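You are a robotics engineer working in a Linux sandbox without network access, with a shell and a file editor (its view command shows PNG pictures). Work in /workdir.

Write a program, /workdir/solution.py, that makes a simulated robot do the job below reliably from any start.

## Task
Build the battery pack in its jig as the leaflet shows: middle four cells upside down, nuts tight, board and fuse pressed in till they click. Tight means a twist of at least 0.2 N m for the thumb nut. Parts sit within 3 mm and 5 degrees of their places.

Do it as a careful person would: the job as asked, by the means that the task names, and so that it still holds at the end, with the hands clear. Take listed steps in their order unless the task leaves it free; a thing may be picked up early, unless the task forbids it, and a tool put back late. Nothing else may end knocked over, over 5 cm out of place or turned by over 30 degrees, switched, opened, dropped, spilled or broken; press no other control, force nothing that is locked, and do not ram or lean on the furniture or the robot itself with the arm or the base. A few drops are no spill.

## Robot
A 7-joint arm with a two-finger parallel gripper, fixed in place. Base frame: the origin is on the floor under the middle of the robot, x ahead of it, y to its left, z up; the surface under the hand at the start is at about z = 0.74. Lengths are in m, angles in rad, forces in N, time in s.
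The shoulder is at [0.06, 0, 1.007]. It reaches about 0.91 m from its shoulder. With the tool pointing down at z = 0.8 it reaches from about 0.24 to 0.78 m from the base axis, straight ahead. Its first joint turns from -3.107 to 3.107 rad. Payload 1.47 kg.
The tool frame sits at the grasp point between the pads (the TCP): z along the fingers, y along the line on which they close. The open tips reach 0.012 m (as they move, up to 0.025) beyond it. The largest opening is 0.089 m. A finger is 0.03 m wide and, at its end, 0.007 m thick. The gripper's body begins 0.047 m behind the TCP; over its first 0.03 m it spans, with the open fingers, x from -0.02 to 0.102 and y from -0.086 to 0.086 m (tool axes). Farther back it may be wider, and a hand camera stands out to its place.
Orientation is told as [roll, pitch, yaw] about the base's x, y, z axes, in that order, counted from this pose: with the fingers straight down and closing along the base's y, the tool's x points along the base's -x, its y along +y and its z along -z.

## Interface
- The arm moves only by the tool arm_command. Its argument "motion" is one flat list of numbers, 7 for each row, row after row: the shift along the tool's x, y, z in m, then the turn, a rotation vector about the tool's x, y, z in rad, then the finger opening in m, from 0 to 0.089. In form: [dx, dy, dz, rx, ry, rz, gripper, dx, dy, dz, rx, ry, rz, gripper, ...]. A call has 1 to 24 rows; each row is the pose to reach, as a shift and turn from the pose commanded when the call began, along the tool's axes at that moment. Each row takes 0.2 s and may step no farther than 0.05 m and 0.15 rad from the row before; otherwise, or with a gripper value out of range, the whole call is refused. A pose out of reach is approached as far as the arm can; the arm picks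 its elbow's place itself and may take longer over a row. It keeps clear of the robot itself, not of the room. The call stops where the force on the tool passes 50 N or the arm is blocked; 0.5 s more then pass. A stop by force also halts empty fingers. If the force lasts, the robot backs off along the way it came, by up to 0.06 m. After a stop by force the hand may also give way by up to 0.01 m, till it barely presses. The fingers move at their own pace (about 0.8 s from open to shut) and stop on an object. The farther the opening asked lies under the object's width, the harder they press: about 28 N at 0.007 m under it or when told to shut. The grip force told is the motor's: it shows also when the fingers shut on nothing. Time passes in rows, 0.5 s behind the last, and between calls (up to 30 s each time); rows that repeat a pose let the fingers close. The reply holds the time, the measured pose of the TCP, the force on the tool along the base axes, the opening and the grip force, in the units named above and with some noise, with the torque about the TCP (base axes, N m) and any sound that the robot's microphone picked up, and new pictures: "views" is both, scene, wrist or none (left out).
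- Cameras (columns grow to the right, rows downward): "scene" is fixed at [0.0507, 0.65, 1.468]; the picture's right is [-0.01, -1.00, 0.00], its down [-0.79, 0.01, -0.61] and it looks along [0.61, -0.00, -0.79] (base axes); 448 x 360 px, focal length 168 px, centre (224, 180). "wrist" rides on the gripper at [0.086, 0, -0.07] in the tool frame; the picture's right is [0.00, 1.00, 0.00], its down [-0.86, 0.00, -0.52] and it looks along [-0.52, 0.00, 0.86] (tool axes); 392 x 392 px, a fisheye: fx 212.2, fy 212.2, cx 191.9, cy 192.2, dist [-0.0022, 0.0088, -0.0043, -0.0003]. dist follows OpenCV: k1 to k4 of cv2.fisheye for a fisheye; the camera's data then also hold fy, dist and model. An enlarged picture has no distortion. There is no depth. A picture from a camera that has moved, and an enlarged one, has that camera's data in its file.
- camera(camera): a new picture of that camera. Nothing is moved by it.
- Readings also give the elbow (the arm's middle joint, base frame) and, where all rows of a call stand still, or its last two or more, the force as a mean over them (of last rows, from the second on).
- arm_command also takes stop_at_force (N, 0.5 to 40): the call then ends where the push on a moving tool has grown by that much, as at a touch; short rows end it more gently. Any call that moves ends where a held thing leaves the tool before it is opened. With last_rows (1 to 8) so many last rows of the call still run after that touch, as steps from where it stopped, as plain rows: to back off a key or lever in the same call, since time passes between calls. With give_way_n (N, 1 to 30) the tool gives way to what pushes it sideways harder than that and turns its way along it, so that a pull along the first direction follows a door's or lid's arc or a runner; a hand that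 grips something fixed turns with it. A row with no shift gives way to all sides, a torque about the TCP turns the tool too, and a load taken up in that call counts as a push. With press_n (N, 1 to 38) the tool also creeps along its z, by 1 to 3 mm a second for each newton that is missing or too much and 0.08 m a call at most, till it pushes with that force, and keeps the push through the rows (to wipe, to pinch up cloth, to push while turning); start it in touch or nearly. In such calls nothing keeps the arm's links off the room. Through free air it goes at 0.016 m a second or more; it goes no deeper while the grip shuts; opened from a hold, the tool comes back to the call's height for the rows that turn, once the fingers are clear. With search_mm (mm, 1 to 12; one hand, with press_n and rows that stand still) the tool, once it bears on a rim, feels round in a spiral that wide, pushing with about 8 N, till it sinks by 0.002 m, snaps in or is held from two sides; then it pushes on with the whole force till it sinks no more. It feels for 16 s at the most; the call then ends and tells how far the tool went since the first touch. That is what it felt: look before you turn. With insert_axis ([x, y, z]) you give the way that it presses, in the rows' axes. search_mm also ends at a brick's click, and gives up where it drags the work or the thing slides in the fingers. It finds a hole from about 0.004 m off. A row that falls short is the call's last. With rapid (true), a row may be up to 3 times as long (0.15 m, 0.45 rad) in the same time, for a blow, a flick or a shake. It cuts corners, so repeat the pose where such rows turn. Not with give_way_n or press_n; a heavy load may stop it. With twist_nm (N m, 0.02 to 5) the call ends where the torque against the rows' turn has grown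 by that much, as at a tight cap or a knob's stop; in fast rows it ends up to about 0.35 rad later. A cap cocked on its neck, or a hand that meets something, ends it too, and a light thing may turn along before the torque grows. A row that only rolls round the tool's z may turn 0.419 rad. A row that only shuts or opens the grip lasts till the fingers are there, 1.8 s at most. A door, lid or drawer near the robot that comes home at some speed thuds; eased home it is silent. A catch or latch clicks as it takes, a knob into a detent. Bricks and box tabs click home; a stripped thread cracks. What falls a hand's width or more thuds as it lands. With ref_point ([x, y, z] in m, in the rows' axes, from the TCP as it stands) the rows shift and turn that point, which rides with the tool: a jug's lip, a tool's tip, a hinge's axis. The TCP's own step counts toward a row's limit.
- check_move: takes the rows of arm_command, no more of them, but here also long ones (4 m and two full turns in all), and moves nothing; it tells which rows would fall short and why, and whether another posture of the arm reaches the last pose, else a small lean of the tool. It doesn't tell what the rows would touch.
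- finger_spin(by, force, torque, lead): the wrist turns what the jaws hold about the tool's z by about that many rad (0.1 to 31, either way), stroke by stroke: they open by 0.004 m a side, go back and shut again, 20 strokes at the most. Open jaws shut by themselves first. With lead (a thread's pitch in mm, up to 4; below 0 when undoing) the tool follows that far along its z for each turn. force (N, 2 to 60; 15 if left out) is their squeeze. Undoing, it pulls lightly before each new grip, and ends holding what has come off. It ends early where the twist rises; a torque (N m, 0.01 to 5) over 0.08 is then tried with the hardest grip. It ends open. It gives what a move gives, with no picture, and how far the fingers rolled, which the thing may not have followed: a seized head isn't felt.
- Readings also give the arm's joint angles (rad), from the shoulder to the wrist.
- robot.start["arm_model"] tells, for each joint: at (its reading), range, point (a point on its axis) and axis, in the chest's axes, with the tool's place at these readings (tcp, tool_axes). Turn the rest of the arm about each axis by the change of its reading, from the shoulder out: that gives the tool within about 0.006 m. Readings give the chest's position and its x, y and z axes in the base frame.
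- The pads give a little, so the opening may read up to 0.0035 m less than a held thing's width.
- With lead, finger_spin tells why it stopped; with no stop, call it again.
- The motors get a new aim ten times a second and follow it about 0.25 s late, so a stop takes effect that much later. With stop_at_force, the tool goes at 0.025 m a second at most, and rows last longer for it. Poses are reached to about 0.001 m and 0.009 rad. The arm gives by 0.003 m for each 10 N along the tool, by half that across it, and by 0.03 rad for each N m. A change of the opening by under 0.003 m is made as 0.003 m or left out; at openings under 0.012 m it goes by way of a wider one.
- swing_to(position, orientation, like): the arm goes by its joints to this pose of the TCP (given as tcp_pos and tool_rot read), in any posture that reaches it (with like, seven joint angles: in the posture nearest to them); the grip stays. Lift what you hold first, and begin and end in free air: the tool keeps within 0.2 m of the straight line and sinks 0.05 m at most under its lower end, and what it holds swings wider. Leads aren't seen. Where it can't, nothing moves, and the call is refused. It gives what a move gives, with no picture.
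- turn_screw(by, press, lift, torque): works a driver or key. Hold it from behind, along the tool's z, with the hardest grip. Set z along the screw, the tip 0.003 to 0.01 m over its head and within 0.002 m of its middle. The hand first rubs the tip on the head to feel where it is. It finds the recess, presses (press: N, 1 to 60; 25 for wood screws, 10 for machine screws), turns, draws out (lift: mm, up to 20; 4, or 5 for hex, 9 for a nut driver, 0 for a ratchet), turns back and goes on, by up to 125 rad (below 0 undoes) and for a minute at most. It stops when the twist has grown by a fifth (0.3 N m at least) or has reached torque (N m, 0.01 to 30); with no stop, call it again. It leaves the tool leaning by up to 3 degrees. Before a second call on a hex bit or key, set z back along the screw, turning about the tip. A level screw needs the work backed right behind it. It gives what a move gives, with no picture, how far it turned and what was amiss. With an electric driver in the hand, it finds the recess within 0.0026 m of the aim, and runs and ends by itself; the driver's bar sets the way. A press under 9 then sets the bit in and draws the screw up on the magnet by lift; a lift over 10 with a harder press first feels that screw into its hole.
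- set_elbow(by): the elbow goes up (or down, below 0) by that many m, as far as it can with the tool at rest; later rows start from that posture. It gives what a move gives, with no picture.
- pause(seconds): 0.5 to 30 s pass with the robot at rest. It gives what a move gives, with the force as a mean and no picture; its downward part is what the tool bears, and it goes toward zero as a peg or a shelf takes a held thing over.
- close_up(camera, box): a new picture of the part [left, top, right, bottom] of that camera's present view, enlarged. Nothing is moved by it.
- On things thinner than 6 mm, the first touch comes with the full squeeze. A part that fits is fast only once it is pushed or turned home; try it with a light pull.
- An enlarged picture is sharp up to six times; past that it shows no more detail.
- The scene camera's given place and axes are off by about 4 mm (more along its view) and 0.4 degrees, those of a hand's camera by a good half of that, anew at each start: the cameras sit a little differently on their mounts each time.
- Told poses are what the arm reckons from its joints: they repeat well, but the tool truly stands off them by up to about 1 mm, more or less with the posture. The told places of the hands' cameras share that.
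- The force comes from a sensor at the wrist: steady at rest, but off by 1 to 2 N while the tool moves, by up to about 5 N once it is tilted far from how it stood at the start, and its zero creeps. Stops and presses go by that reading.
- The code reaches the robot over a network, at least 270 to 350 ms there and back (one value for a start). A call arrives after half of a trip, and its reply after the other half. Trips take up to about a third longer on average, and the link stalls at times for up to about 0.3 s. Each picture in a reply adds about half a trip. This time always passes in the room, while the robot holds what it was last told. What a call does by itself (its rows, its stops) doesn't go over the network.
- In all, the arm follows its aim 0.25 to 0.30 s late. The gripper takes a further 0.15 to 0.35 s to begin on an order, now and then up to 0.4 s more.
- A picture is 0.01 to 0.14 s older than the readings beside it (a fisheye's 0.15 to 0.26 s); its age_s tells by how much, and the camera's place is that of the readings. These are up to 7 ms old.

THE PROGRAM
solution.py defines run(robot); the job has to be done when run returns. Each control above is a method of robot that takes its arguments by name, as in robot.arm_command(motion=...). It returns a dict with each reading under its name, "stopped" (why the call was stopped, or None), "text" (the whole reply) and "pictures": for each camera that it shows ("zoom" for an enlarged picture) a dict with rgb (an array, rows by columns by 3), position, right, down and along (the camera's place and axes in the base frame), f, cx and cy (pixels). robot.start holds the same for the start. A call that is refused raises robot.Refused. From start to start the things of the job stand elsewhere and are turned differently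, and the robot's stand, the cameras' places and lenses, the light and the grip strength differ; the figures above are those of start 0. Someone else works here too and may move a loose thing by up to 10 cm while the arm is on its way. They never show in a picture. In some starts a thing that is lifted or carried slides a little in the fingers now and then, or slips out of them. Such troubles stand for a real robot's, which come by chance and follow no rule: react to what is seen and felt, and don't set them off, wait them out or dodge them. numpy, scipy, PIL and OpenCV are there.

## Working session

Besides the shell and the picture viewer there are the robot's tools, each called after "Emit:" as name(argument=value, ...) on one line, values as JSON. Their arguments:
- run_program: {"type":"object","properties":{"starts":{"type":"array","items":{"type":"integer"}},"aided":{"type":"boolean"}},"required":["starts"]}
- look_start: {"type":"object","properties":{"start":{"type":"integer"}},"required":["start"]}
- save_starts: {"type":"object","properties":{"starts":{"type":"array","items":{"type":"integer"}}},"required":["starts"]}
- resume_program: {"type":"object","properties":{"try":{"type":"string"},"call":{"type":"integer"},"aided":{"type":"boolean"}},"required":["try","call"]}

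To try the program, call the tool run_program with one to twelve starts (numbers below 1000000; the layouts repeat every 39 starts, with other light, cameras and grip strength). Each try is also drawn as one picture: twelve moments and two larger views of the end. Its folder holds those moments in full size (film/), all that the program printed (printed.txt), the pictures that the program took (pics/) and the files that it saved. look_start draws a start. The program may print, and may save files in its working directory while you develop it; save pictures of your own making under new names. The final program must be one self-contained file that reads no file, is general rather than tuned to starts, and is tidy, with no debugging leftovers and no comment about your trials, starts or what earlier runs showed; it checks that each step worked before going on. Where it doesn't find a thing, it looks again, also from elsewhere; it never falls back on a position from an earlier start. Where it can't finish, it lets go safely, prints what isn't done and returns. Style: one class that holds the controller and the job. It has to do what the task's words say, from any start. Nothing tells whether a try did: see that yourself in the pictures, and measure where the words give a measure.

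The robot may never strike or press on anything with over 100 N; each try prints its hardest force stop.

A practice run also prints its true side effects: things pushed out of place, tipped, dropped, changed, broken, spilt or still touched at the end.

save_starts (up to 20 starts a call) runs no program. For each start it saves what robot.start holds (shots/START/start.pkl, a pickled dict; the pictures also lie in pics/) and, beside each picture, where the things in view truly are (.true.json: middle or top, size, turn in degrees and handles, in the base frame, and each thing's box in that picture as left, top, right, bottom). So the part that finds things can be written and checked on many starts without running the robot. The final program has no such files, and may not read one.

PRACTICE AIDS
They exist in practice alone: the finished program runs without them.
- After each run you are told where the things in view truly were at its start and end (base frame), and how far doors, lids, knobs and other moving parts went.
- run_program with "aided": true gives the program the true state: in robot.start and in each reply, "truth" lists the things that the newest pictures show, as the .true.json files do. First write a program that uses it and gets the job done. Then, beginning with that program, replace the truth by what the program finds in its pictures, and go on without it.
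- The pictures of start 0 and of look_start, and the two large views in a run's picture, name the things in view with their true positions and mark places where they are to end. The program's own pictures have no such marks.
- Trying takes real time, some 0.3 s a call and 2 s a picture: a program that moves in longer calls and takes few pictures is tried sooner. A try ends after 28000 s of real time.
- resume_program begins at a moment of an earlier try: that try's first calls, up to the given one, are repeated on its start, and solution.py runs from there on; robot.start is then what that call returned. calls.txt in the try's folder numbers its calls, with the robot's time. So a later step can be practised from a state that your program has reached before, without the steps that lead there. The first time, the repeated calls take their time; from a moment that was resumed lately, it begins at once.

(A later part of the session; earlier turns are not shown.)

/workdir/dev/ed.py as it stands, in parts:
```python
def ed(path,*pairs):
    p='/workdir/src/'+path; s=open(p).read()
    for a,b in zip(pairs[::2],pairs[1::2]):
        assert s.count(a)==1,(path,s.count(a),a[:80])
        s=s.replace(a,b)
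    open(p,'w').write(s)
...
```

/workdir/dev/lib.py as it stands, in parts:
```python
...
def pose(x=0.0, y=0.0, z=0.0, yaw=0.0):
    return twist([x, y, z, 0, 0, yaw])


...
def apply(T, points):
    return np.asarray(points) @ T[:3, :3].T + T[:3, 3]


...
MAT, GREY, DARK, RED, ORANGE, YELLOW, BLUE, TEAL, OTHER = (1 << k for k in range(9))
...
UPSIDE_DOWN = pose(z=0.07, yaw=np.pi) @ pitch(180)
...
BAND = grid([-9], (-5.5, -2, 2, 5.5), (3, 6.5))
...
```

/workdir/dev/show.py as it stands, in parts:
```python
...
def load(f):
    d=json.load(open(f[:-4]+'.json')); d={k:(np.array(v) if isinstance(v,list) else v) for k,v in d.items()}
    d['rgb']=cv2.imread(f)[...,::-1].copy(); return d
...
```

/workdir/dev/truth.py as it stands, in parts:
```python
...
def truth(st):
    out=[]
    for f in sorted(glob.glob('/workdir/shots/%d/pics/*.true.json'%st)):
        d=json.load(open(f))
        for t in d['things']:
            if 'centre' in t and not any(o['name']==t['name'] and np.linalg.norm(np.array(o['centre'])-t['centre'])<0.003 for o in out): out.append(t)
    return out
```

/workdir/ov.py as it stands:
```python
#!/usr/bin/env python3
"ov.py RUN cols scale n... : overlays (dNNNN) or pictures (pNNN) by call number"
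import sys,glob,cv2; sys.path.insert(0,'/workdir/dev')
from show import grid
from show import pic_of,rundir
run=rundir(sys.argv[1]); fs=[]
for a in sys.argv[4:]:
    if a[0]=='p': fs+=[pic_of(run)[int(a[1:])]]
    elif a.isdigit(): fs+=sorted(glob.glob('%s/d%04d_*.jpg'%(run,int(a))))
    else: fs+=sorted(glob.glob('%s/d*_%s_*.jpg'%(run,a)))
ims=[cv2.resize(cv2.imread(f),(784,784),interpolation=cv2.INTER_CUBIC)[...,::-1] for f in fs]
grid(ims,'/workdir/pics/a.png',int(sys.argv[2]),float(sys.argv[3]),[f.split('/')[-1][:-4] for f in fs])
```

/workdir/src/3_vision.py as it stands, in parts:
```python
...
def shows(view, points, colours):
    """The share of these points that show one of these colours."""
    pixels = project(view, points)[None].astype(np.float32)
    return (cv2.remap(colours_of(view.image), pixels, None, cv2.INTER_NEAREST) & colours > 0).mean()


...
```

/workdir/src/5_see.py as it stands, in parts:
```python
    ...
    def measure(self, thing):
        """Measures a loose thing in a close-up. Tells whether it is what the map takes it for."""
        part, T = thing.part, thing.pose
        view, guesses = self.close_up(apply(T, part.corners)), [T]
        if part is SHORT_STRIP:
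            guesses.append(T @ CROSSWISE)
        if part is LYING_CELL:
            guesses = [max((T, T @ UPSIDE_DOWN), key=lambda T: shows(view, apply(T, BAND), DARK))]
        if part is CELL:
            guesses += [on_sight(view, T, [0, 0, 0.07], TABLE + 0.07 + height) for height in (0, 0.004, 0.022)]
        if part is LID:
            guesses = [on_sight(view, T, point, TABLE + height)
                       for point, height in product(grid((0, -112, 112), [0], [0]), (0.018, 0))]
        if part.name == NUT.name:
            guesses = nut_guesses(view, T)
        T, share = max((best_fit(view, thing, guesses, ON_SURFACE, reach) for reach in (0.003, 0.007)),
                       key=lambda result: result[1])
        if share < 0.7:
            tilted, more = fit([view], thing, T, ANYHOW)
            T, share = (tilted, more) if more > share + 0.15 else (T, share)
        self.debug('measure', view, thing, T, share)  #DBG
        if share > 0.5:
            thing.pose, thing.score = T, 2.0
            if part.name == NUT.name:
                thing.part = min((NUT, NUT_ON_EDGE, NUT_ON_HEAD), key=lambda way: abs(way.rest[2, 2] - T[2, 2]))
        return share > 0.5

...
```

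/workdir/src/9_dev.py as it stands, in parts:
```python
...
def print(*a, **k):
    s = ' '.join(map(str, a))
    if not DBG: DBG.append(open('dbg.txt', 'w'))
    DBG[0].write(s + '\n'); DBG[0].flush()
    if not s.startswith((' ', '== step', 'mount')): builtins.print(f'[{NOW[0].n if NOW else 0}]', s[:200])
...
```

View /workdir/pics/a.png

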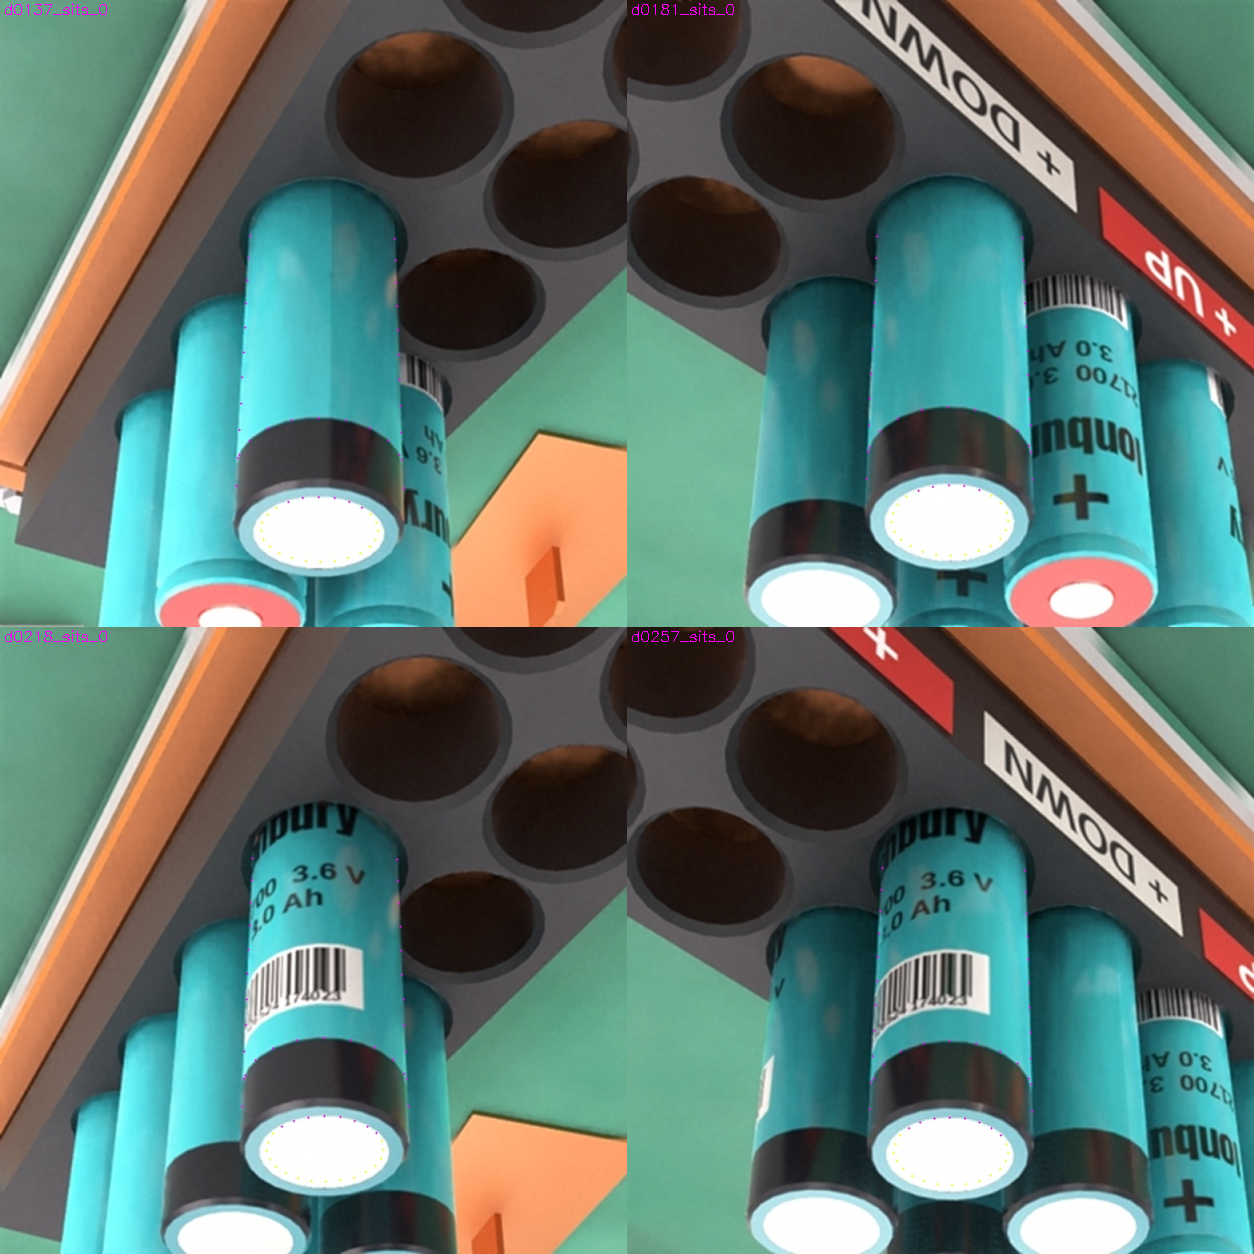

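```bash
cd /workdir; ./ov.py 54.7 2 0.8 542 p540; python3 - <<'E'
import pickle,numpy as np
f=open('/workdir/runs/054_start14/truth.pkl','rb'); seen={}
while True:
    try: n,t=pickle.load(f)
    except EOFError: break
    t=t['things'] if isinstance(t,dict) else t
    if n>860:
        for c in t:
            if c['name']=='round cell' and abs(c['centre'][2]-0.789)>0.002: seen.setdefault((tuple(np.round(c['centre'],2)),c['tilt']),[]).append(n)
for k,v in seen.items(): print(k,v[0],v[-1],len(v))
E
grep -n "DROP" runs/054_start14/dbg.txt | tail -3; sed -n 90,96p runs/054_start14/dbg.txt | cut -c1-200
```

```text
((np.float64(0.06), np.float64(0.62), np.float64(0.78)), 0) 866 871 3
((np.float64(0.33), np.float64(1.01), np.float64(0.75)), 90) 866 1462 269
((np.float64(0.37), np.float64(0.23), np.float64(0.75)), 90) 882 940 24
((np.float64(0.12), np.float64(0.42), np.float64(0.81)), 90) 948 950 2
((np.float64(0.12), np.float64(0.42), np.float64(0.75)), 90) 958 960 2
((np.float64(0.41), np.float64(0.38), np.float64(0.87)), 1) 969 969 1
73: DROP 735 tray 9 0.103
84: DROP 806 tray 10 0.109
94: DROP 878 side 11 0.12
   stray 0.09 [0.3155 0.4765 0.8   ] [-0.5   0.    0.87]
   perched 846 lying cell 0.56 [0.333 0.461 0.77 ] [-0.73  0.48 -0.49]
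   insert cell drop 0.012 probe 0 0 short -0.0006
== step 11 cell 11 call 866 t 1793.4 cpu 221
 DROP 878 side 11 0.12
  [879] arm_command [0.4178, 0.3075, 0.9447] F [-0.2, 0.2, 0.3] gap 0.0269 {'heard': 'thud'}
 cell 11: the cell slipped out of the fingers
```

View /workdir/pics/a.png

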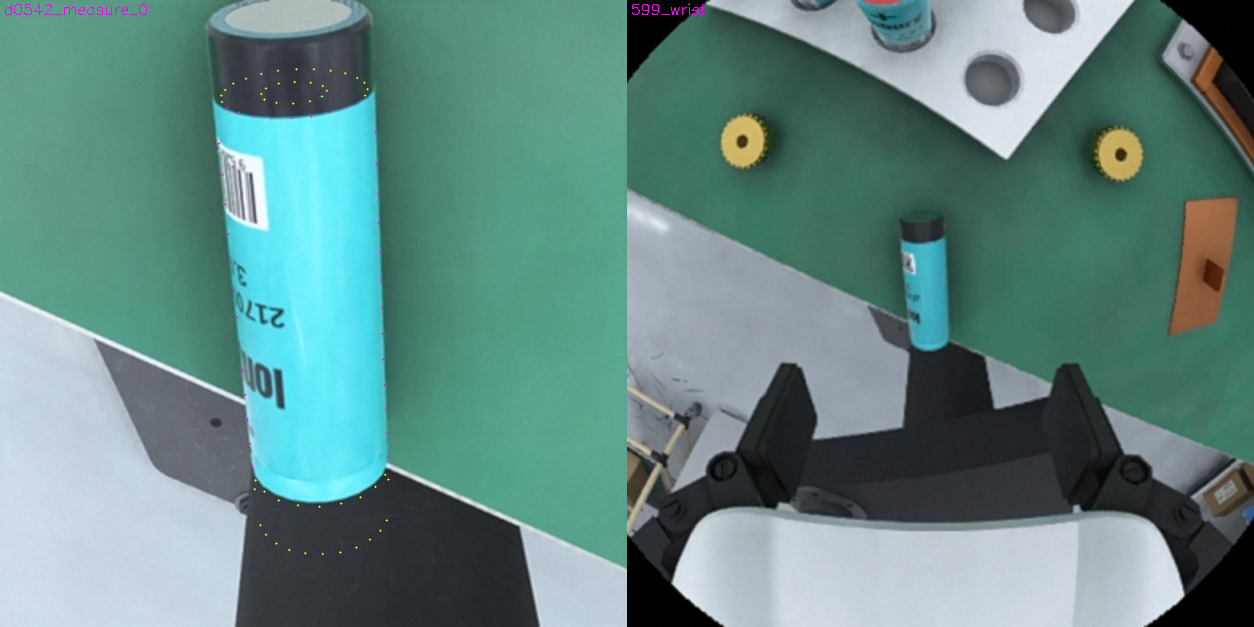

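```bash
cd /workdir/dev; cat > e.py <<'E'
from ed import *
ed('5_see.py',
'''            guesses = [max((T, T @ UPSIDE_DOWN), key=lambda T: shows(view, apply(T, BAND), DARK))]
''','''            guesses = [way @ pose(z=along) for way, along in product((T, T @ UPSIDE_DOWN), (0, 0.01, -0.01))]
            bands = [shows(view, apply(guess, BAND), DARK) for guess in guesses]
            guesses = [guess for guess, band in zip(guesses, bands) if band > max(bands) - 0.3]
''')
E
python3 e.py; cd ..; cp -r src dev/src_ctx14a; ./mk.py; df -h /workdir | tail -1; cat cl.sh
```

```text
ok 2334
/dev/vda        252G  7.4G   74G  10% /
#!/bin/bash
# cl.sh RUNDIR FROM TO : compact calls
awk -v a=$2 -v b=$3 '$1>=a && $1<=b {n=$4; if(n=="arm_command"){c++} else {if(c)printf "(%d arm) ",c; c=0; printf "%s:%s ",$1,substr(n,1,5)}} END{print ""}' runs/$1/calls.txt
```

Emit:
run_program(starts=[59,60,61,62,63,64,65,66,67,68,160,165], aided=true)

```text
start 59: the program ran to its end; ended at 1580 s after 722 calls; force stops 0; side effects: none; picture: runs/055_start59/film.png
truly, at the start (base frame, m): round cell middle [0.074, 0.611, 0.779], turned -85.0 degrees; round cell middle [0.115, 0.6, 0.779], turned -38.0 degrees; round cell middle [0.155, 0.589, 0.779], turned 9.0 degrees; round cell middle [0.196, 0.578, 0.779], turned -84.0 degrees; round cell middle [0.085, 0.652, 0.779], turned -37.0 degrees; round cell middle [0.126, 0.641, 0.779], turned 10.0 degrees; round cell middle [0.166, 0.629, 0.779], turned -83.0 degrees; round cell middle [0.207, 0.618, 0.779], turned -36.0 degrees; round cell middle [0.097, 0.692, 0.779], turned 11.0 degrees; round cell middle [0.137, 0.681, 0.779], turned -82.0 degrees; round cell middle [0.177, 0.67, 0.779], turned -35.0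 degrees; round cell middle [0.38, 0.508, 0.775], turned -63.0 degrees; upper cell holder middle [0.448, 0.039, 0.747], turned -47.0 degrees; long copper strip middle [0.215, 0.418, 0.75], turned 148.0 degrees; short copper strip middle [0.284, 0.314, 0.75], turned -14.0 degrees; clamp lid middle [0.443, 0.174, 0.76], turned -48.0 degrees
truly, at the end (base frame, m): upper cell holder middle [0.361, 0.418, 0.819], turned -45.0 degrees; long copper strip middle [0.343, 0.436, 0.834], turned -45.0 degrees; short copper strip middle [0.397, 0.382, 0.834], turned -45.0 degrees; clamp lid middle [0.361, 0.418, 0.829], turned -45.0 degrees; thumb nut middle [0.293, 0.485, 0.839], turned 11.0 degrees; thumb nut middle [0.429, 0.35, 0.839], turned -166.0 degrees; fused circuit board middle [0.37, 0.409, 0.841], turned -45.0 degrees; flat fuse middle [0.381, 0.397, 0.849], turned -45.0 degrees; lower cell holder middle [0.361, 0.417, 0.794], turned -45.0 degrees; leaflet middle [0.585, 0.575, 0.873], turned -50.0 degrees; lid rest middle [0.463, 0.152, 0.749], turned -48.0 degrees; twelve-well cell stand middle [0.146, 0.635, 0.751], turned -15.0 degrees
[558] second nut: the thumb nut slipped out of the fingers
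[719] == end call 719 t 1579.3 cpu 68

start 60: the program ran to its end; ended at 1516 s after 702 calls; force stops 0; side effects: none; picture: runs/055_start60/film.png
truly, at the start (base frame, m): round cell middle [0.212, 0.57, 0.779], turned -112.0 degrees; round cell middle [0.243, 0.541, 0.779], turned -65.0 degrees; round cell middle [0.274, 0.513, 0.779], turned -18.0 degrees; round cell middle [0.305, 0.485, 0.779], turned -111.0 degrees; round cell middle [0.24, 0.601, 0.779], turned -64.0 degrees; round cell middle [0.271, 0.572, 0.779], turned -17.0 degrees; round cell middle [0.302, 0.544, 0.779], turned -110.0 degrees; round cell middle [0.333, 0.516, 0.779], turned -63.0 degrees; round cell middle [0.499, 0.662, 0.775], turned -118.0 degrees; round cell middle [0.299, 0.604, 0.779], turned -109.0 degrees; round cell middle [0.33, 0.575, 0.779], turned -62.0 degrees; round cell middle [0.361, 0.547, 0.779], turned -15.0 degrees; upper cell holder middle [0.64, 0.045, 0.747], turned -48.0 degrees; long copper strip middle [0.449, 0.325, 0.75], turned -136.0 degrees; short copper strip middle [0.552, 0.194, 0.75], turned 120.0 degrees; clamp lid middle [0.737, 0.106, 0.76], turned -45.0 degrees
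truly, at the end (base frame, m): upper cell holder middle [0.537, 0.382, 0.819], turned -45.0 degrees; long copper strip middle [0.52, 0.401, 0.834], turned 135.0 degrees; short copper strip middle [0.573, 0.348, 0.834], turned 135.0 degrees; clamp lid middle [0.537, 0.382, 0.829], turned -45.0 degrees; thumb nut middle [0.605, 0.314, 0.839], turned -99.0 degrees; thumb nut middle [0.47, 0.45, 0.839], turned -65.0 degrees; fused circuit board middle [0.546, 0.373, 0.841], turned -45.0 degrees; flat fuse middle [0.557, 0.362, 0.849], turned -45.0 degrees; lower cell holder middle [0.537, 0.382, 0.794], turned -45.0 degrees; leaflet middle [0.766, 0.559, 0.873], turned -45.0 degrees; lid rest middle [0.758, 0.085, 0.749], turned -45.0 degrees; twelve-well cell stand middle [0.287, 0.558, 0.751], turned -42.0 degrees
[166] cell 6: the lying cell isn't where it was
[184] cell 6: the cell slipped out of the fingers
[443] long strip: the fingers didn't close on the long copper strip
[700] == end call 700 t 1515.5 cpu 63

start 61: the program ran to its end; ended at 1579 s after 748 calls; force stops 0; side effects: none; picture: runs/055_start61/film.png
truly, at the start (base frame, m): round cell middle [0.189, 0.543, 0.779], turned -119.0 degrees; round cell middle [0.217, 0.511, 0.779], turned -72.0 degrees; round cell middle [0.244, 0.48, 0.779], turned -25.0 degrees; round cell middle [0.272, 0.448, 0.779], turned -118.0 degrees; round cell middle [0.221, 0.571, 0.779], turned -71.0 degrees; round cell middle [0.248, 0.539, 0.779], turned -24.0 degrees; round cell middle [0.276, 0.507, 0.779], turned -117.0 degrees; round cell middle [0.304, 0.476, 0.779], turned -70.0 degrees; round cell middle [0.253, 0.598, 0.779], turned -23.0 degrees; round cell middle [0.28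, 0.566, 0.779], turned -116.0 degrees; round cell middle [0.308, 0.535, 0.779], turned -69.0 degrees; round cell middle [0.335, 0.503, 0.779], turned -22.0 degrees; upper cell holder middle [0.489, 0.035, 0.747], turned -44.0 degrees; long copper strip middle [0.336, 0.293, 0.75], turned -126.0 degrees; short copper strip middle [0.259, 0.23, 0.75], turned -135.0 degrees; clamp lid middle [0.567, 0.12, 0.76], turned -36.0 degrees
truly, at the end (base frame, m): upper cell holder middle [0.432, 0.346, 0.819], turned -45.0 degrees; long copper strip middle [0.414, 0.365, 0.834], turned -45.0 degrees; short copper strip middle [0.467, 0.311, 0.834], turned 135.0 degrees; clamp lid middle [0.432, 0.347, 0.829], turned -45.0 degrees; thumb nut middle [0.499, 0.278, 0.839], turned -1.0 degrees; thumb nut middle [0.364, 0.414, 0.839], turned 30.0 degrees; fused circuit board middle [0.44, 0.338, 0.841], turned -45.0 degrees; flat fuse middle [0.452, 0.327, 0.849], turned -45.0 degrees; lower cell holder middle [0.432, 0.346, 0.794], turned -45.0 degrees; leaflet middle [0.514, 0.563, 0.873], turned -44.0 degrees; lid rest middle [0.591, 0.102, 0.749], turned -36.0 degrees; twelve-well cell stand middle [0.262, 0.523, 0.751], turned -49.0 degrees
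[596] circuit board: the fingers didn't close on the circuit board
[747] == end call 747 t 1577.9 cpu 64

start 62: the program ran to its end; ended at 1640 s after 740 calls; force stops 0; side effects: none; picture: runs/055_start62/film.png
truly, at the start (base frame, m): round cell middle [0.079, 0.623, 0.779], turned -133.0 degrees; round cell middle [0.098, 0.586, 0.779], turned -86.0 degrees; round cell middle [0.117, 0.549, 0.779], turned -39.0 degrees; round cell middle [0.136, 0.511, 0.779], turned -132.0 degrees; round cell middle [0.116, 0.643, 0.779], turned -85.0 degrees; round cell middle [0.135, 0.605, 0.779], turned -38.0 degrees; round cell middle [0.155, 0.568, 0.779], turned -131.0 degrees; round cell middle [0.174, 0.531, 0.779], turned -84.0 degrees; round cell middle [0.317, 0.599, 0.775], turned -175.0 degrees; round cell middle [0.173, 0.624, 0.779], turned -130.0 degrees; round cell middle [0.192, 0.587, 0.779], turned -83.0 degrees; round cell middle [0.211, 0.55, 0.779], turned -36.0 degrees; upper cell holder middle [0.48, 0.049, 0.747], turned -48.0 degrees; long copper strip middle [0.287, 0.277, 0.75], turned 179.0 degrees; short copper strip middle [0.513, 0.373, 0.75], turned -132.0 degrees; clamp lid middle [0.561, 0.13, 0.76], turned -39.0 degrees
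truly, at the end (base frame, m): upper cell holder middle [0.396, 0.382, 0.819], turned -45.0 degrees; long copper strip middle [0.378, 0.4, 0.834], turned -45.0 degrees; short copper strip middle [0.432, 0.346, 0.834], turned 135.0 degrees; clamp lid middle [0.396, 0.382, 0.829], turned -45.0 degrees; thumb nut middle [0.329, 0.45, 0.839], turned 35.0 degrees; thumb nut middle [0.464, 0.314, 0.839], turned -70.0 degrees; fused circuit board middle [0.405, 0.373, 0.841], turned -45.0 degrees; flat fuse middle [0.416, 0.362, 0.849], turned -46.0 degrees; lower cell holder middle [0.396, 0.382, 0.794], turned -45.0 degrees; leaflet middle [0.605, 0.546, 0.873], turned -50.0 degrees; lid rest middle [0.585, 0.112, 0.749], turned -39.0 degrees; twelve-well cell stand middle [0.145, 0.587, 0.751], turned -63.0 degrees
[170] cell 6: the cell slipped out of the fingers
[188] cell 6: the cell slipped out of the fingers
[366] cell 10: the cell slipped out of the fingers
[739] == end call 739 t 1639.4 cpu 63

start 63: the program ran to its end; ended at 1172 s after 606 calls; force stops 1, the hardest at 50 N; side effects: none; picture: runs/055_start63/film.png
truly, at the start (base frame, m): round cell middle [0.11, 0.615, 0.779], turned -124.0 degrees; round cell middle [0.135, 0.581, 0.779], turned -77.0 degrees; round cell middle [0.16, 0.547, 0.779], turned -30.0 degrees; round cell middle [0.185, 0.514, 0.779], turned -123.0 degrees; round cell middle [0.144, 0.64, 0.779], turned -76.0 degrees; round cell middle [0.169, 0.606, 0.779], turned -29.0 degrees; round cell middle [0.194, 0.572, 0.779], turned -122.0 degrees; round cell middle [0.219, 0.539, 0.779], turned -75.0 degrees; round cell middle [0.178, 0.665, 0.779], turned -28.0 degrees; round cell middle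 [0.203, 0.631, 0.779], turned -121.0 degrees; round cell middle [0.228, 0.597, 0.779], turned -74.0 degrees; round cell middle [0.228, 0.421, 0.775], turned -68.0 degrees; upper cell holder middle [0.486, 0.06, 0.747], turned 129.0 degrees; long copper strip middle [0.296, 0.273, 0.75], turned -55.0 degrees; short copper strip middle [0.35, 0.163, 0.75], turned 109.0 degrees; clamp lid middle [0.557, 0.17, 0.76], turned -45.0 degrees
truly, at the end (base frame, m): round cell middle [0.432, 0.329, 0.789], turned -123.0 degrees; round cell middle [0.432, 0.365, 0.789], turned 41.0 degrees; round cell middle [0.378, 0.382, 0.789], turned -90.0 degrees; round cell middle [0.378, 0.418, 0.789], turned -109.0 degrees; round cell middle [0.449, 0.347, 0.789], turned -80.0 degrees; round cell middle [0.396, 0.364, 0.789], turned -79.0 degrees; round cell middle [0.396, 0.4, 0.789], turned 156.0 degrees; round cell middle [0.343, 0.418, 0.789], turned -104.0 degrees; round cell middle [0.414, 0.347, 0.789], turned -26.0 degrees; round cell middle [0.414, 0.382, 0.789], turned 55.0 degrees; round cell middle [0.36, 0.4, 0.789], turned -85.0 degrees; round cell middle [0.361, 0.435, 0.789], turned 4.0 degrees; upper cell holder middle [0.5, 0.044, 0.747], turned 121.0 degrees; long copper strip middle [0.296, 0.273, 0.75], turned -55.0 degrees; short copper strip middle [0.35, 0.163, 0.75], turned 109.0 degrees; clamp lid middle [0.557, 0.17, 0.76], turned -45.0 degrees
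[423] upper cell holder: the fingers didn't close on the tumbled fuse
[449] upper cell holder: there is no room to take the fuse
[477] upper cell holder: the fingers didn't close on the tumbled fuse
[509] upper cell holder: the fingers didn't close on the tumbled fuse
[535] upper cell holder: there is no room to take the fuse
[563] upper cell holder: the fingers didn't close on the tumbled fuse
[595] upper cell holder: the fingers didn't close on the tumbled fuse
[604] == end call 604 t 1171.2 cpu 112

start 64: the program ran to its end; ended at 1447 s after 657 calls; force stops 0; side effects: none; picture: runs/055_start64/film.png
truly, at the start (base frame, m): round cell middle [0.16, 0.703, 0.779], turned -145.0 degrees; round cell middle [0.171, 0.662, 0.779], turned -98.0 degrees; round cell middle [0.182, 0.622, 0.779], turned -51.0 degrees; round cell middle [0.193, 0.581, 0.779], turned -144.0 degrees; round cell middle [0.201, 0.714, 0.779], turned -97.0 degrees; round cell middle [0.212, 0.673, 0.779], turned -50.0 degrees; round cell middle [0.222, 0.632, 0.779], turned -143.0 degrees; round cell middle [0.233, 0.592, 0.779], turned -96.0 degrees; round cell middle [0.241, 0.724, 0.779], turned -49.0 degrees; round cell middle [0.252, 0.684, 0.779], turned -142.0 degrees; round cell middle [0.263, 0.643, 0.779], turned -95.0 degrees; round cell middle [0.274, 0.603, 0.779], turned -48.0 degrees; upper cell holder middle [0.495, 0.18, 0.747], turned -33.0 degrees; long copper strip middle [0.298, 0.465, 0.75], turned -148.0 degrees; short copper strip middle [0.663, 0.381, 0.75], turned 67.0 degrees; clamp lid middle [0.599, 0.295, 0.76], turned -41.0 degrees
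truly, at the end (base frame, m): upper cell holder middle [0.431, 0.488, 0.819], turned -45.0 degrees; long copper strip middle [0.413, 0.506, 0.834], turned 135.0 degrees; short copper strip middle [0.468, 0.452, 0.834], turned 135.0 degrees; clamp lid middle [0.432, 0.488, 0.829], turned -45.0 degrees; thumb nut middle [0.363, 0.556, 0.839], turned 41.0 degrees; thumb nut middle [0.499, 0.42, 0.839], turned 97.0 degrees; fused circuit board middle [0.441, 0.48, 0.841], turned -45.0 degrees; flat fuse middle [0.452, 0.468, 0.849], turned -45.0 degrees; lower cell holder middle [0.431, 0.488, 0.794], turned -45.0 degrees; lid rest middle [0.622, 0.275, 0.749], turned -41.0 degrees; leaflet middle [0.643, 0.68, 0.873], turned -34.0 degrees; twelve-well cell stand middle [0.217, 0.653, 0.751], turned -75.0 degrees
[654] == end call 654 t 1446.3 cpu 48

start 65: the program ran to its end; ended at 1477 s after 659 calls; force stops 0; side effects: none; picture: runs/055_start65/film.png
truly, at the start (base frame, m): round cell middle [0.113, 0.648, 0.779], turned -115.0 degrees; round cell middle [0.143, 0.618, 0.779], turned -68.0 degrees; round cell middle [0.173, 0.588, 0.779], turned -21.0 degrees; round cell middle [0.202, 0.559, 0.779], turned -114.0 degrees; round cell middle [0.143, 0.677, 0.779], turned -67.0 degrees; round cell middle [0.173, 0.648, 0.779], turned -20.0 degrees; round cell middle [0.202, 0.618, 0.779], turned -113.0 degrees; round cell middle [0.232, 0.588, 0.779], turned -66.0 degrees; round cell middle [0.283, 0.767, 0.775], turned -47.0 degrees; round cell middle [0.202, 0.677, 0.779], turned -112.0 degrees; round cell middle [0.232, 0.648, 0.779], turned -65.0 degrees; round cell middle [0.346, 0.655, 0.775], turned -159.0 degrees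; upper cell holder middle [0.621, 0.024, 0.747], turned -81.0 degrees; long copper strip middle [0.282, 0.375, 0.75], turned 155.0 degrees; short copper strip middle [0.481, 0.536, 0.75], turned -5.0 degrees; clamp lid middle [0.427, 0.235, 0.76], turned -19.0 degrees
truly, at the end (base frame, m): upper cell holder middle [0.397, 0.453, 0.819], turned -45.0 degrees; long copper strip middle [0.38, 0.471, 0.834], turned -45.0 degrees; short copper strip middle [0.432, 0.416, 0.834], turned 135.0 degrees; clamp lid middle [0.396, 0.453, 0.829], turned -45.0 degrees; thumb nut middle [0.329, 0.52, 0.839], turned 69.0 degrees; thumb nut middle [0.465, 0.385, 0.839], turned -100.0 degrees; fused circuit board middle [0.405, 0.444, 0.841], turned -45.0 degrees; flat fuse middle [0.416, 0.432, 0.849], turned -45.0 degrees; lower cell holder middle [0.397, 0.452, 0.794], turned -45.0 degrees; lid rest middle [0.455, 0.225, 0.749], turned -19.0 degrees; leaflet middle [0.565, 0.698, 0.873], turned -39.0 degrees; twelve-well cell stand middle [0.187, 0.633, 0.751], turned -45.0 degrees
[657] == end call 657 t 1476.3 cpu 52

start 66: the program ran to its end; ended at 1876 s after 940 calls; force stops 0; side effects: cp cell7 on the floor; picture: runs/055_start66/film.png
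truly, at the start (base frame, m): round cell middle [0.104, 0.627, 0.779], turned -119.0 degrees; round cell middle [0.132, 0.595, 0.779], turned -72.0 degrees; round cell middle [0.159, 0.563, 0.779], turned -25.0 degrees; round cell middle [0.186, 0.531, 0.779], turned -118.0 degrees; round cell middle [0.136, 0.654, 0.779], turned -71.0 degrees; round cell middle [0.164, 0.623, 0.779], turned -24.0 degrees; round cell middle [0.191, 0.591, 0.779], turned -117.0 degrees; round cell middle [0.218, 0.559, 0.779], turned -70.0 degrees; round cell middle [0.168, 0.682, 0.779], turned -23.0 degrees; round cell middle [0.196, 0.65, 0.779], turned -116.0 degrees; round cell middle [0.223, 0.618, 0.779], turned -69.0 degrees; round cell middle [0.25, 0.586, 0.779], turned -22.0 degrees; upper cell holder middle [0.482, 0.116, 0.747], turned -46.0 degrees; long copper strip middle [0.333, 0.333, 0.75], turned 157.0 degrees; short copper strip middle [0.404, 0.56, 0.75], turned 177.0 degrees; clamp lid middle [0.545, 0.208, 0.76], turned -38.0 degrees
truly, at the end (base frame, m): round cell middle [0.449, 0.417, 0.789], turned -125.0 degrees; round cell middle [0.396, 0.435, 0.789], turned -44.0 degrees; round cell middle [0.396, 0.47, 0.789], turned -139.0 degrees; round cell middle [0.378, 0.488, 0.789], turned -110.0 degrees; round cell middle [0.414, 0.417, 0.789], turned -73.0 degrees; round cell middle [0.414, 0.453, 0.789], turned -4.0 degrees; round cell middle [0.343, 0.488, 0.789], turned -86.0 degrees; round cell middle [0.431, 0.434, 0.789], turned 148.0 degrees; round cell middle [0.378, 0.452, 0.789], turned 11.0 degrees; round cell middle [0.361, 0.47, 0.789], turned -63.0 degrees; round cell middle [0.36, 0.506, 0.789], turned -141.0 degrees; upper cell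 holder middle [0.482, 0.116, 0.747], turned -46.0 degrees; long copper strip middle [0.333, 0.333, 0.75], turned 157.0 degrees; short copper strip middle [0.219, 0.381, 0.75], turned 180.0 degrees; clamp lid middle [0.545, 0.208, 0.76], turned -38.0 degrees; thumb nut middle [0.072, 0.515, 0.747], turned -55.0 degrees
[173] cell 5: the lying cell slipped out of the fingers
[485] cell 12: no cell is to be seen
[557] cell 12: no cell is to be seen
[623] cell 12: no cell is to be seen
[689] cell 12: no cell is to be seen
[761] cell 12: no cell is to be seen
[833] cell 12: no cell is to be seen
[905] cell 12: no cell is to be seen
[937] == end call 937 t 1875.2 cpu 307

start 67: the program ran to its end; ended at 1457 s after 685 calls; force stops 0; side effects: none; picture: runs/055_start67/film.png
truly, at the start (base frame, m): round cell middle [0.157, 0.642, 0.779], turned -114.0 degrees; round cell middle [0.187, 0.614, 0.779], turned -67.0 degrees; round cell middle [0.218, 0.585, 0.779], turned -20.0 degrees; round cell middle [0.248, 0.556, 0.779], turned -113.0 degrees; round cell middle [0.186, 0.673, 0.779], turned -66.0 degrees; round cell middle [0.216, 0.644, 0.779], turned -19.0 degrees; round cell middle [0.247, 0.615, 0.779], turned -112.0 degrees; round cell middle [0.277, 0.586, 0.779], turned -65.0 degrees; round cell middle [0.352, 0.705, 0.775], turned -140.0 degrees; round cell middle [0.245, 0.674, 0.779], turned -111.0 degrees; round cell middle [0.275, 0.646, 0.779], turned -64.0 degrees; round cell middle [0.306, 0.617, 0.779], turned -17.0 degrees; upper cell holder middle [0.564, 0.139, 0.747], turned -56.0 degrees; long copper strip middle [0.336, 0.376, 0.75], turned -158.0 degrees; short copper strip middle [0.413, 0.274, 0.75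], turned -132.0 degrees; clamp lid middle [0.644, 0.193, 0.76], turned -45.0 degrees
truly, at the end (base frame, m): upper cell holder middle [0.467, 0.453, 0.819], turned -45.0 degrees; long copper strip middle [0.449, 0.471, 0.834], turned -45.0 degrees; short copper strip middle [0.502, 0.416, 0.834], turned 135.0 degrees; clamp lid middle [0.467, 0.453, 0.829], turned -45.0 degrees; thumb nut middle [0.399, 0.521, 0.839], turned 48.0 degrees; thumb nut middle [0.534, 0.384, 0.839], turned -35.0 degrees; fused circuit board middle [0.475, 0.444, 0.841], turned -45.0 degrees; flat fuse middle [0.487, 0.432, 0.849], turned -45.0 degrees; lower cell holder middle [0.467, 0.453, 0.794], turned -45.0 degrees; leaflet middle [0.597, 0.656, 0.873], turned -47.0 degrees; lid rest middle [0.665, 0.172, 0.749], turned -45.0 degrees; twelve-well cell stand middle [0.231, 0.63, 0.751], turned -44.0 degrees
[682] == end call 682 t 1456.0 cpu 51

start 68: the program ran to its end; ended at 1066 s after 594 calls; force stops 0; side effects: none; picture: runs/055_start68/film.png
truly, at the start (base frame, m): round cell middle [0.084, 0.578, 0.779], turned -103.0 degrees; round cell middle [0.119, 0.556, 0.779], turned -56.0 degrees; round cell middle [0.154, 0.533, 0.779], turned -9.0 degrees; round cell middle [0.19, 0.51, 0.779], turned -102.0 degrees; round cell middle [0.106, 0.614, 0.779], turned -55.0 degrees; round cell middle [0.142, 0.591, 0.779], turned -8.0 degrees; round cell middle [0.177, 0.569, 0.779], turned -101.0 degrees; round cell middle [0.212, 0.546, 0.779], turned -54.0 degrees; round cell middle [0.318, 0.764, 0.775], turned -113.0 degrees; round cell middle [0.164, 0.627, 0.779], turned -100.0 degrees; round cell middle [0.2, 0.604, 0.779],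 turned -53.0 degrees; round cell middle [0.235, 0.581, 0.779], turned -6.0 degrees; upper cell holder middle [0.468, 0.092, 0.747], turned -50.0 degrees; long copper strip middle [0.248, 0.427, 0.75], turned -41.0 degrees; short copper strip middle [0.223, 0.331, 0.75], turned 117.0 degrees; clamp lid middle [0.501, 0.197, 0.76], turned -48.0 degrees
truly, at the end (base frame, m): round cell middle [0.36, 0.435, 0.789], turned -49.0 degrees; round cell middle [0.396, 0.399, 0.789], turned 117.0 degrees; round cell middle [0.343, 0.452, 0.789], turned -40.0 degrees; round cell middle [0.325, 0.47, 0.789], turned -97.0 degrees; round cell middle [0.379, 0.417, 0.789], turned -37.0 degrees; upper cell holder middle [0.36, 0.417, 0.819], turned -45.0 degrees; long copper strip middle [0.342, 0.435, 0.834], turned 135.0 degrees; short copper strip middle [0.397, 0.382, 0.834], turned 135.0 degrees; clamp lid middle [0.393, 0.5, 0.742], turned -37.0 degrees; fused circuit board middle [0.725, 0.284, 0.749], turned 97.0 degrees; flat fuse middle [0.33, 0.229, 0.742], turned 164.0 degrees; lower cell holder middle [0.361, 0.417, 0.794], turned -45.0 degrees; leaflet middle [0.54, 0.577, 0.873], turned -45.0 degrees; twelve-well cell stand middle [0.159, 0.58, 0.751], turned -33.0 degrees; lid rest middle [0.521, 0.175, 0.749], turned -48.0 degrees
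[465] short strip: the short copper strip isn't where it was
[518] lid: the clamp lid slipped out of the fingers
[534] lid: there is no room to take the clamp lid
[545] lid: there is no room to take the clamp lid
[556] lid: there is no room to take the clamp lid
[567] lid: there is no room to take the clamp lid
[578] lid: there is no room to take the clamp lid
[589] lid: there is no room to take the clamp lid
[592] == end call 592 t 1065.2 cpu 133

start 160: the program ran to its end; ended at 1487 s after 654 calls; force stops 0; side effects: none; picture: runs/055_start160/film.png
truly, at the start (base frame, m): round cell middle [0.327, 0.622, 0.779], turned -121.0 degrees; round cell middle [0.353, 0.589, 0.779], turned -74.0 degrees; round cell middle [0.38, 0.557, 0.779], turned -27.0 degrees; round cell middle [0.406, 0.524, 0.779], turned -120.0 degrees; round cell middle [0.36, 0.648, 0.779], turned -73.0 degrees; round cell middle [0.386, 0.616, 0.779], turned -26.0 degrees; round cell middle [0.412, 0.583, 0.779], turned -119.0 degrees; round cell middle [0.439, 0.55, 0.779], turned -72.0 degrees; round cell middle [0.392, 0.675, 0.779], turned -25.0 degrees; round cell middle [0.419, 0.642, 0.779], turned -118.0 degrees; round cell middle [0.445, 0.609, 0.779], turned -71.0 degrees; round cell middle [0.471, 0.577, 0.779], turned -24.0 degrees; upper cell holder middle [0.588, 0.082, 0.747], turned -43.0 degrees; long copper strip middle [0.454, 0.324, 0.75], turned -111.0 degrees; short copper strip middle [0.651, 0.247, 0.75], turned 81.0 degrees; clamp lid middle [0.762, 0.125, 0.76], turned -36.0 degrees
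truly, at the end (base frame, m): upper cell holder middle [0.537, 0.382, 0.819], turned -45.0 degrees; long copper strip middle [0.519, 0.4, 0.834], turned -45.0 degrees; short copper strip middle [0.573, 0.346, 0.834], turned -45.0 degrees; clamp lid middle [0.538, 0.382, 0.829], turned -45.0 degrees; thumb nut middle [0.47, 0.45, 0.839], turned 36.0 degrees; thumb nut middle [0.605, 0.314, 0.839], turned -162.0 degrees; fused circuit board middle [0.546, 0.373, 0.841], turned -45.0 degrees; flat fuse middle [0.558, 0.362, 0.849], turned -45.0 degrees; lower cell holder middle [0.537, 0.382, 0.794], turned -45.0 degrees; leaflet middle [0.732, 0.457, 0.873], turned -56.0 degrees; twelve-well cell stand middle [0.399, 0.599, 0.751], turned -51.0 degrees
[652] == end call 652 t 1486.0 cpu 48

start 165: the program ran to its end; ended at 2389 s after 1118 calls; force stops 0; side effects: cp cell3 on the floor; picture: runs/055_start165/film.png
truly, at the start (base frame, m): round cell middle [0.141, 0.523, 0.779], turned -58.0 degrees; round cell middle [0.175, 0.499, 0.779], turned -11.0 degrees; round cell middle [0.209, 0.475, 0.779], turned -104.0 degrees; round cell middle [0.13, 0.582, 0.779], turned -57.0 degrees; round cell middle [0.165, 0.558, 0.779], turned -10.0 degrees; round cell middle [0.199, 0.534, 0.779], turned -103.0 degrees; round cell middle [0.244, 0.388, 0.775], turned 128.0 degrees; round cell middle [0.396, 0.698, 0.775], turned 174.0 degrees; round cell middle [0.189, 0.592, 0.779], turned -102.0 degrees; round cell middle [0.223, 0.568, 0.779], turned -55.0 degrees; round cell middle [0.258, 0.544, 0.779], turned -8.0 degrees; upper cell holder middle [0.5, 0.07, 0.747], turned -62.0 degrees; long copper strip middle [0.37, 0.261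, 0.75], turned -32.0 degrees; short copper strip middle [0.526, 0.393, 0.75], turned -113.0 degrees; clamp lid middle [0.636, 0.091, 0.76], turned -50.0 degrees; thumb nut middle [0.143, 0.419, 0.747], turned -42.0 degrees
truly, at the end (base frame, m): round cell middle [0.485, 0.311, 0.789], turned -115.0 degrees; round cell middle [0.431, 0.329, 0.789], turned 80.0 degrees; round cell middle [0.343, 0.068, 0.011], turned 28.0 degrees; round cell middle [0.413, 0.382, 0.789], turned -100.0 degrees; round cell middle [0.449, 0.311, 0.789], turned -56.0 degrees; round cell middle [0.449, 0.347, 0.789], turned -49.0 degrees; round cell middle [0.431, 0.364, 0.789], turned 42.0 degrees; round cell middle [0.396, 0.4, 0.789], turned -162.0 degrees; round cell middle [0.378, 0.382, 0.789], turned 179.0 degrees; round cell middle [0.467, 0.329, 0.789], turned 9.0 degrees; round cell middle [0.414, 0.347, 0.789], turned -52.0 degrees; round cell middle [0.396, 0.364, 0.789], turned -13.0 degrees; upper cell holder middle [0.5, 0.07, 0.747], turned -62.0 degrees; long copper strip middle [0.37, 0.261, 0.75], turned -32.0 degrees; short copper strip middle [0.526, 0.393, 0.75], turned -113.0 degrees; clamp lid middle [0.636, 0.091, 0.76], turned -50.0 degrees
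[170] cell 5: the lying cell slipped out of the fingers
[311] cell 7: the lying cell slipped out of the fingers
[398] cell 8: the cell slipped out of the fingers
[456] cell 8: the lying cell slipped out of the fingers
[635] cell 12: no cell is to be seen
[709] cell 12: no cell is to be seen
[783] cell 12: no cell is to be seen
[857] cell 12: no cell is to be seen
[931] cell 12: no cell is to be seen
[1005] cell 12: no cell is to be seen
[1079] cell 12: no cell is to be seen
[1117] == end call 1117 t 2388.0 cpu 428
```

```bash
cd /workdir; cat lg.sh; for s in 66:173 165:170 165:311 165:398 165:456 60:184 62:170 62:188 62:366 59:558 68:518; do r=${s%:*}; n=${s#*:}; echo "== $s"; ./lg.sh 55.$r $((n-3)) $n | cut -c1-210; done
```

```text
#!/bin/bash
# lg.sh RUN FROM TO : compact log
python3 - "$@" <<'P'
import sys,re,ast; sys.path.insert(0,'/workdir/dev')
from show import rundir
import numpy as np
a,b=int(sys.argv[2]),int(sys.argv[3]); on=False
for l in open(rundir(sys.argv[1])+'/log.txt'):
    if l[0]=='#':
        if on and 'cell' not in l: print(l.rstrip())
        continue
    n,name,rest=l.split(' ',2); on=a<=int(n)<=b
    if not on: continue
    o,r=rest.split(' -> '); r=ast.literal_eval(r.strip()); o=ast.literal_eval(o)
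    if 'tcp_pos' not in r: print(n,name); continue
    op=o.pop('last',[None])[-1]
    for k in ('position','orientation','like','insert_axis'): o.pop(k,None)
    print(n,name[:5],''.join(f'{k[:7]}={v} ' for k,v in o.items()),'op',op,r['tcp_pos'],np.degrees(r['tool_rot']).round().astype(int).tolist(),'F',r['contact_force'],'gap',r['finger_gap'],(r.get('stopped') or '')[:60].replace('stopped in row','STOP').replace('the force on the tool ',''),r.get('heard',''))
P
== 66:173
170 arm_c stop_at=6 rows=11  op 0.034 [0.6374, -0.0595, 0.7694] [0, 60, -90] F [-0.4, 0.4, 0.2] gap 0.0337  
171 arm_c rows=1  op 0.009 [0.6375, -0.0593, 0.7694] [0, 60, -90] F [-0.5, 0.5, 0.2] gap 0.0205  
172 arm_c rows=4  op 0.009 [0.6373, -0.0591, 0.7935] [0, 60, -90] F [0.3, 0.8, -1.1] gap 0.0205  
173 arm_c rows=4  op 0.009 [0.6371, -0.0598, 0.9014] [0, 60, -90] F [0.2, 0.8, -0.1] gap 0.0097 STOP 4: the held thing left the tool; the commande 
== 165:170
167 arm_c rows=5  op 0.034 [0.3803, 0.1244, 0.7981] [0, 60, -60] F [0.0, -1.3, 2.5] gap 0.0335  
168 arm_c stop_at=6 rows=11  op 0.034 [0.3797, 0.1246, 0.7683] [0, 60, -60] F [0.3, -1.1, 2.3] gap 0.0335  
169 arm_c rows=1  op 0.009 [0.3797, 0.1244, 0.7684] [0, 60, -60] F [0.3, -1.2, 2.4] gap 0.0208  
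170 arm_c rows=4  op 0.009 [0.3797, 0.1245, 0.7937] [0, 60, -60] F [0.4, -1.1, 2.0] gap 0.0095 STOP 4: the held thing left the tool; the commande 
== 165:311
308 arm_c stop_at=6 rows=11  op 0.034 [0.3804, 0.1254, 0.7694] [0, 60, -61] F [0.9, -1.5, 3.2] gap 0.0335  
309 arm_c rows=1  op 0.009 [0.3804, 0.1254, 0.7695] [0, 60, -61] F [1.0, -1.4, 3.1] gap 0.0205  
310 arm_c rows=4  op 0.009 [0.38, 0.1248, 0.7942] [0, 60, -61] F [1.0, -1.5, 2.2] gap 0.0205  
311 arm_c rows=4  op 0.009 [0.3799, 0.1252, 0.905] [0, 60, -61] F [0.8, -1.8, 2.8] gap 0.0095 STOP 4: the held thing left the tool; the commande 
== 165:398
395 camera
396 pause seconds=0.5  op None [0.1454, 0.3602, 0.8288] [0, 60, 150] F [0.0, -1.1, -1.0] gap 0.0208  
397 close_up
398 arm_c rows=3  op 0.009 [0.1454, 0.3594, 0.9016] [0, 60, 150] F [-0.4, -1.5, -0.6] gap 0.0095 STOP 3: the held thing left the tool; the commande thud
== 165:456
453 arm_c rows=4  op 0.009 [0.2085, 0.3282, 0.7939] [0, 60, -32] F [2.0, -0.7, 2.2] gap 0.0208  
454 arm_c rows=4  op 0.009 [0.2094, 0.3278, 0.9039] [0, 60, -32] F [1.7, -0.8, 2.2] gap 0.0208  
455 swing  op None [0.2441, 0.3297, 0.9188] [-18, 43, -68] F [2.6, -0.9, 3.5] gap 0.0092 the held thing left the tool; the commanded pose is now the  thud, thud
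456 arm_c rows=1  op 0.009 [0.2433, 0.3287, 0.9169] [-18, 43, -69] F [1.8, -1.1, 2.6] gap 0.0092  
== 60:184
181 arm_c rows=5  op 0.034 [0.3196, 0.5502, 0.8498] [0, -30, -165] F [0.6, -0.1, 0.2] gap 0.0336  
182 arm_c stop_at=6 rows=10  op 0.034 [0.3196, 0.5499, 0.8188] [0, -30, -165] F [0.3, -0.1, 0.3] gap 0.0336  
183 arm_c rows=1  op 0.009 [0.3197, 0.55, 0.8193] [0, -30, -165] F [0.0, 0.0, 0.5] gap 0.0206  
184 arm_c rows=4  op 0.009 [0.3198, 0.5497, 0.8456] [0, -30, -165] F [0.4, 0.2, 0.2] gap 0.0091 STOP 4: the held thing left the tool; the commande 
== 62:170
167 arm_c rows=5  op 0.034 [0.1701, 0.5632, 0.8485] [0, -30, 162] F [0.1, -0.1, 0.0] gap 0.0335  
168 arm_c stop_at=6 rows=11  op 0.034 [0.1702, 0.5635, 0.8184] [0, -30, 162] F [0.2, 0.1, 0.1] gap 0.0335  
169 arm_c rows=1  op 0.009 [0.1703, 0.5635, 0.8187] [0, -30, 162] F [0.2, 0.3, 0.4] gap 0.0208  
170 arm_c rows=4  op 0.009 [0.1697, 0.5635, 0.8437] [0, -30, 162] F [0.0, -0.1, -0.1] gap 0.0096 STOP 4: the held thing left the tool; the commande 
== 62:188
185 arm_c rows=5  op 0.034 [0.1711, 0.5796, 0.8504] [0, -32, -147] F [0.1, 0.3, 0.5] gap 0.0341  
186 arm_c stop_at=6 rows=11  op 0.034 [0.1714, 0.5794, 0.8204] [0, -32, -147] F [0.2, 0.2, 0.0] gap 0.0341  
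187 arm_c rows=1  op 0.009 [0.1714, 0.5792, 0.8202] [0, -31, -147] F [0.1, 0.1, 0.3] gap 0.0208  
188 arm_c rows=4  op 0.009 [0.1712, 0.5795, 0.8452] [0, -31, -147] F [0.1, 0.0, 0.4] gap 0.0081 STOP 4: the held thing left the tool; the commande 
== 62:366
363 arm_c rows=5  op 0.034 [0.0976, 0.586, 0.8577] [0, 0, -135] F [0.5, 0.4, 0.4] gap 0.0335  
364 arm_c stop_at=6 rows=10  op 0.034 [0.0966, 0.5857, 0.8276] [0, 0, -135] F [0.8, 0.0, 0.4] gap 0.0335  
365 arm_c rows=1  op 0.009 [0.0978, 0.5854, 0.8276] [0, 0, -135] F [0.8, -0.4, 0.3] gap 0.0208  
366 arm_c rows=4  op 0.009 [0.0971, 0.5863, 0.8529] [0, 0, -135] F [0.8, 0.1, 0.0] gap 0.0096 STOP 4: the held thing left the tool; the commande 
== 59:558
555 arm_c stop_at=6 rows=11  op 0.039 [0.1602, 0.3613, 0.7692] [0, 0, -122] F [1.3, 0.3, 0.7] gap 0.0387  
556 arm_c rows=1  op 0.014 [0.1602, 0.3612, 0.7692] [0, 0, -122] F [1.5, 0.3, 0.6] gap 0.0255  
557 arm_c rows=4  op 0.014 [0.1603, 0.3609, 0.7945] [0, 0, -122] F [1.5, 0.3, -0.2] gap 0.0255  
558 arm_c rows=4  op 0.014 [0.1601, 0.3605, 0.9041] [0, 0, -122] F [1.2, 0.2, 0.3] gap 0.0136 STOP 4: the held thing left the tool; the commande 
== 68:518
515 arm_c rows=4  op 0.044 [0.5014, 0.1967, 0.8021] [0, 0, 132] F [0.2, 0.6, -1.6] gap 0.056  
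516 arm_c rows=4  op 0.044 [0.5007, 0.1965, 0.897] [0, 0, 132] F [0.0, 0.4, -1.8] gap 0.056  
517 swing  op None [0.3727, 0.4058, 0.8979] [0, 0, 135] F [-1.3, 1.3, -0.8] gap 0.0437 the held thing left the tool; the commanded pose is now the  
518 arm_c rows=1  op 0.044 [0.376, 0.4026, 0.8979] [0, 0, 135] F [-0.2, 0.4, -0.5] gap 0.0437  
```

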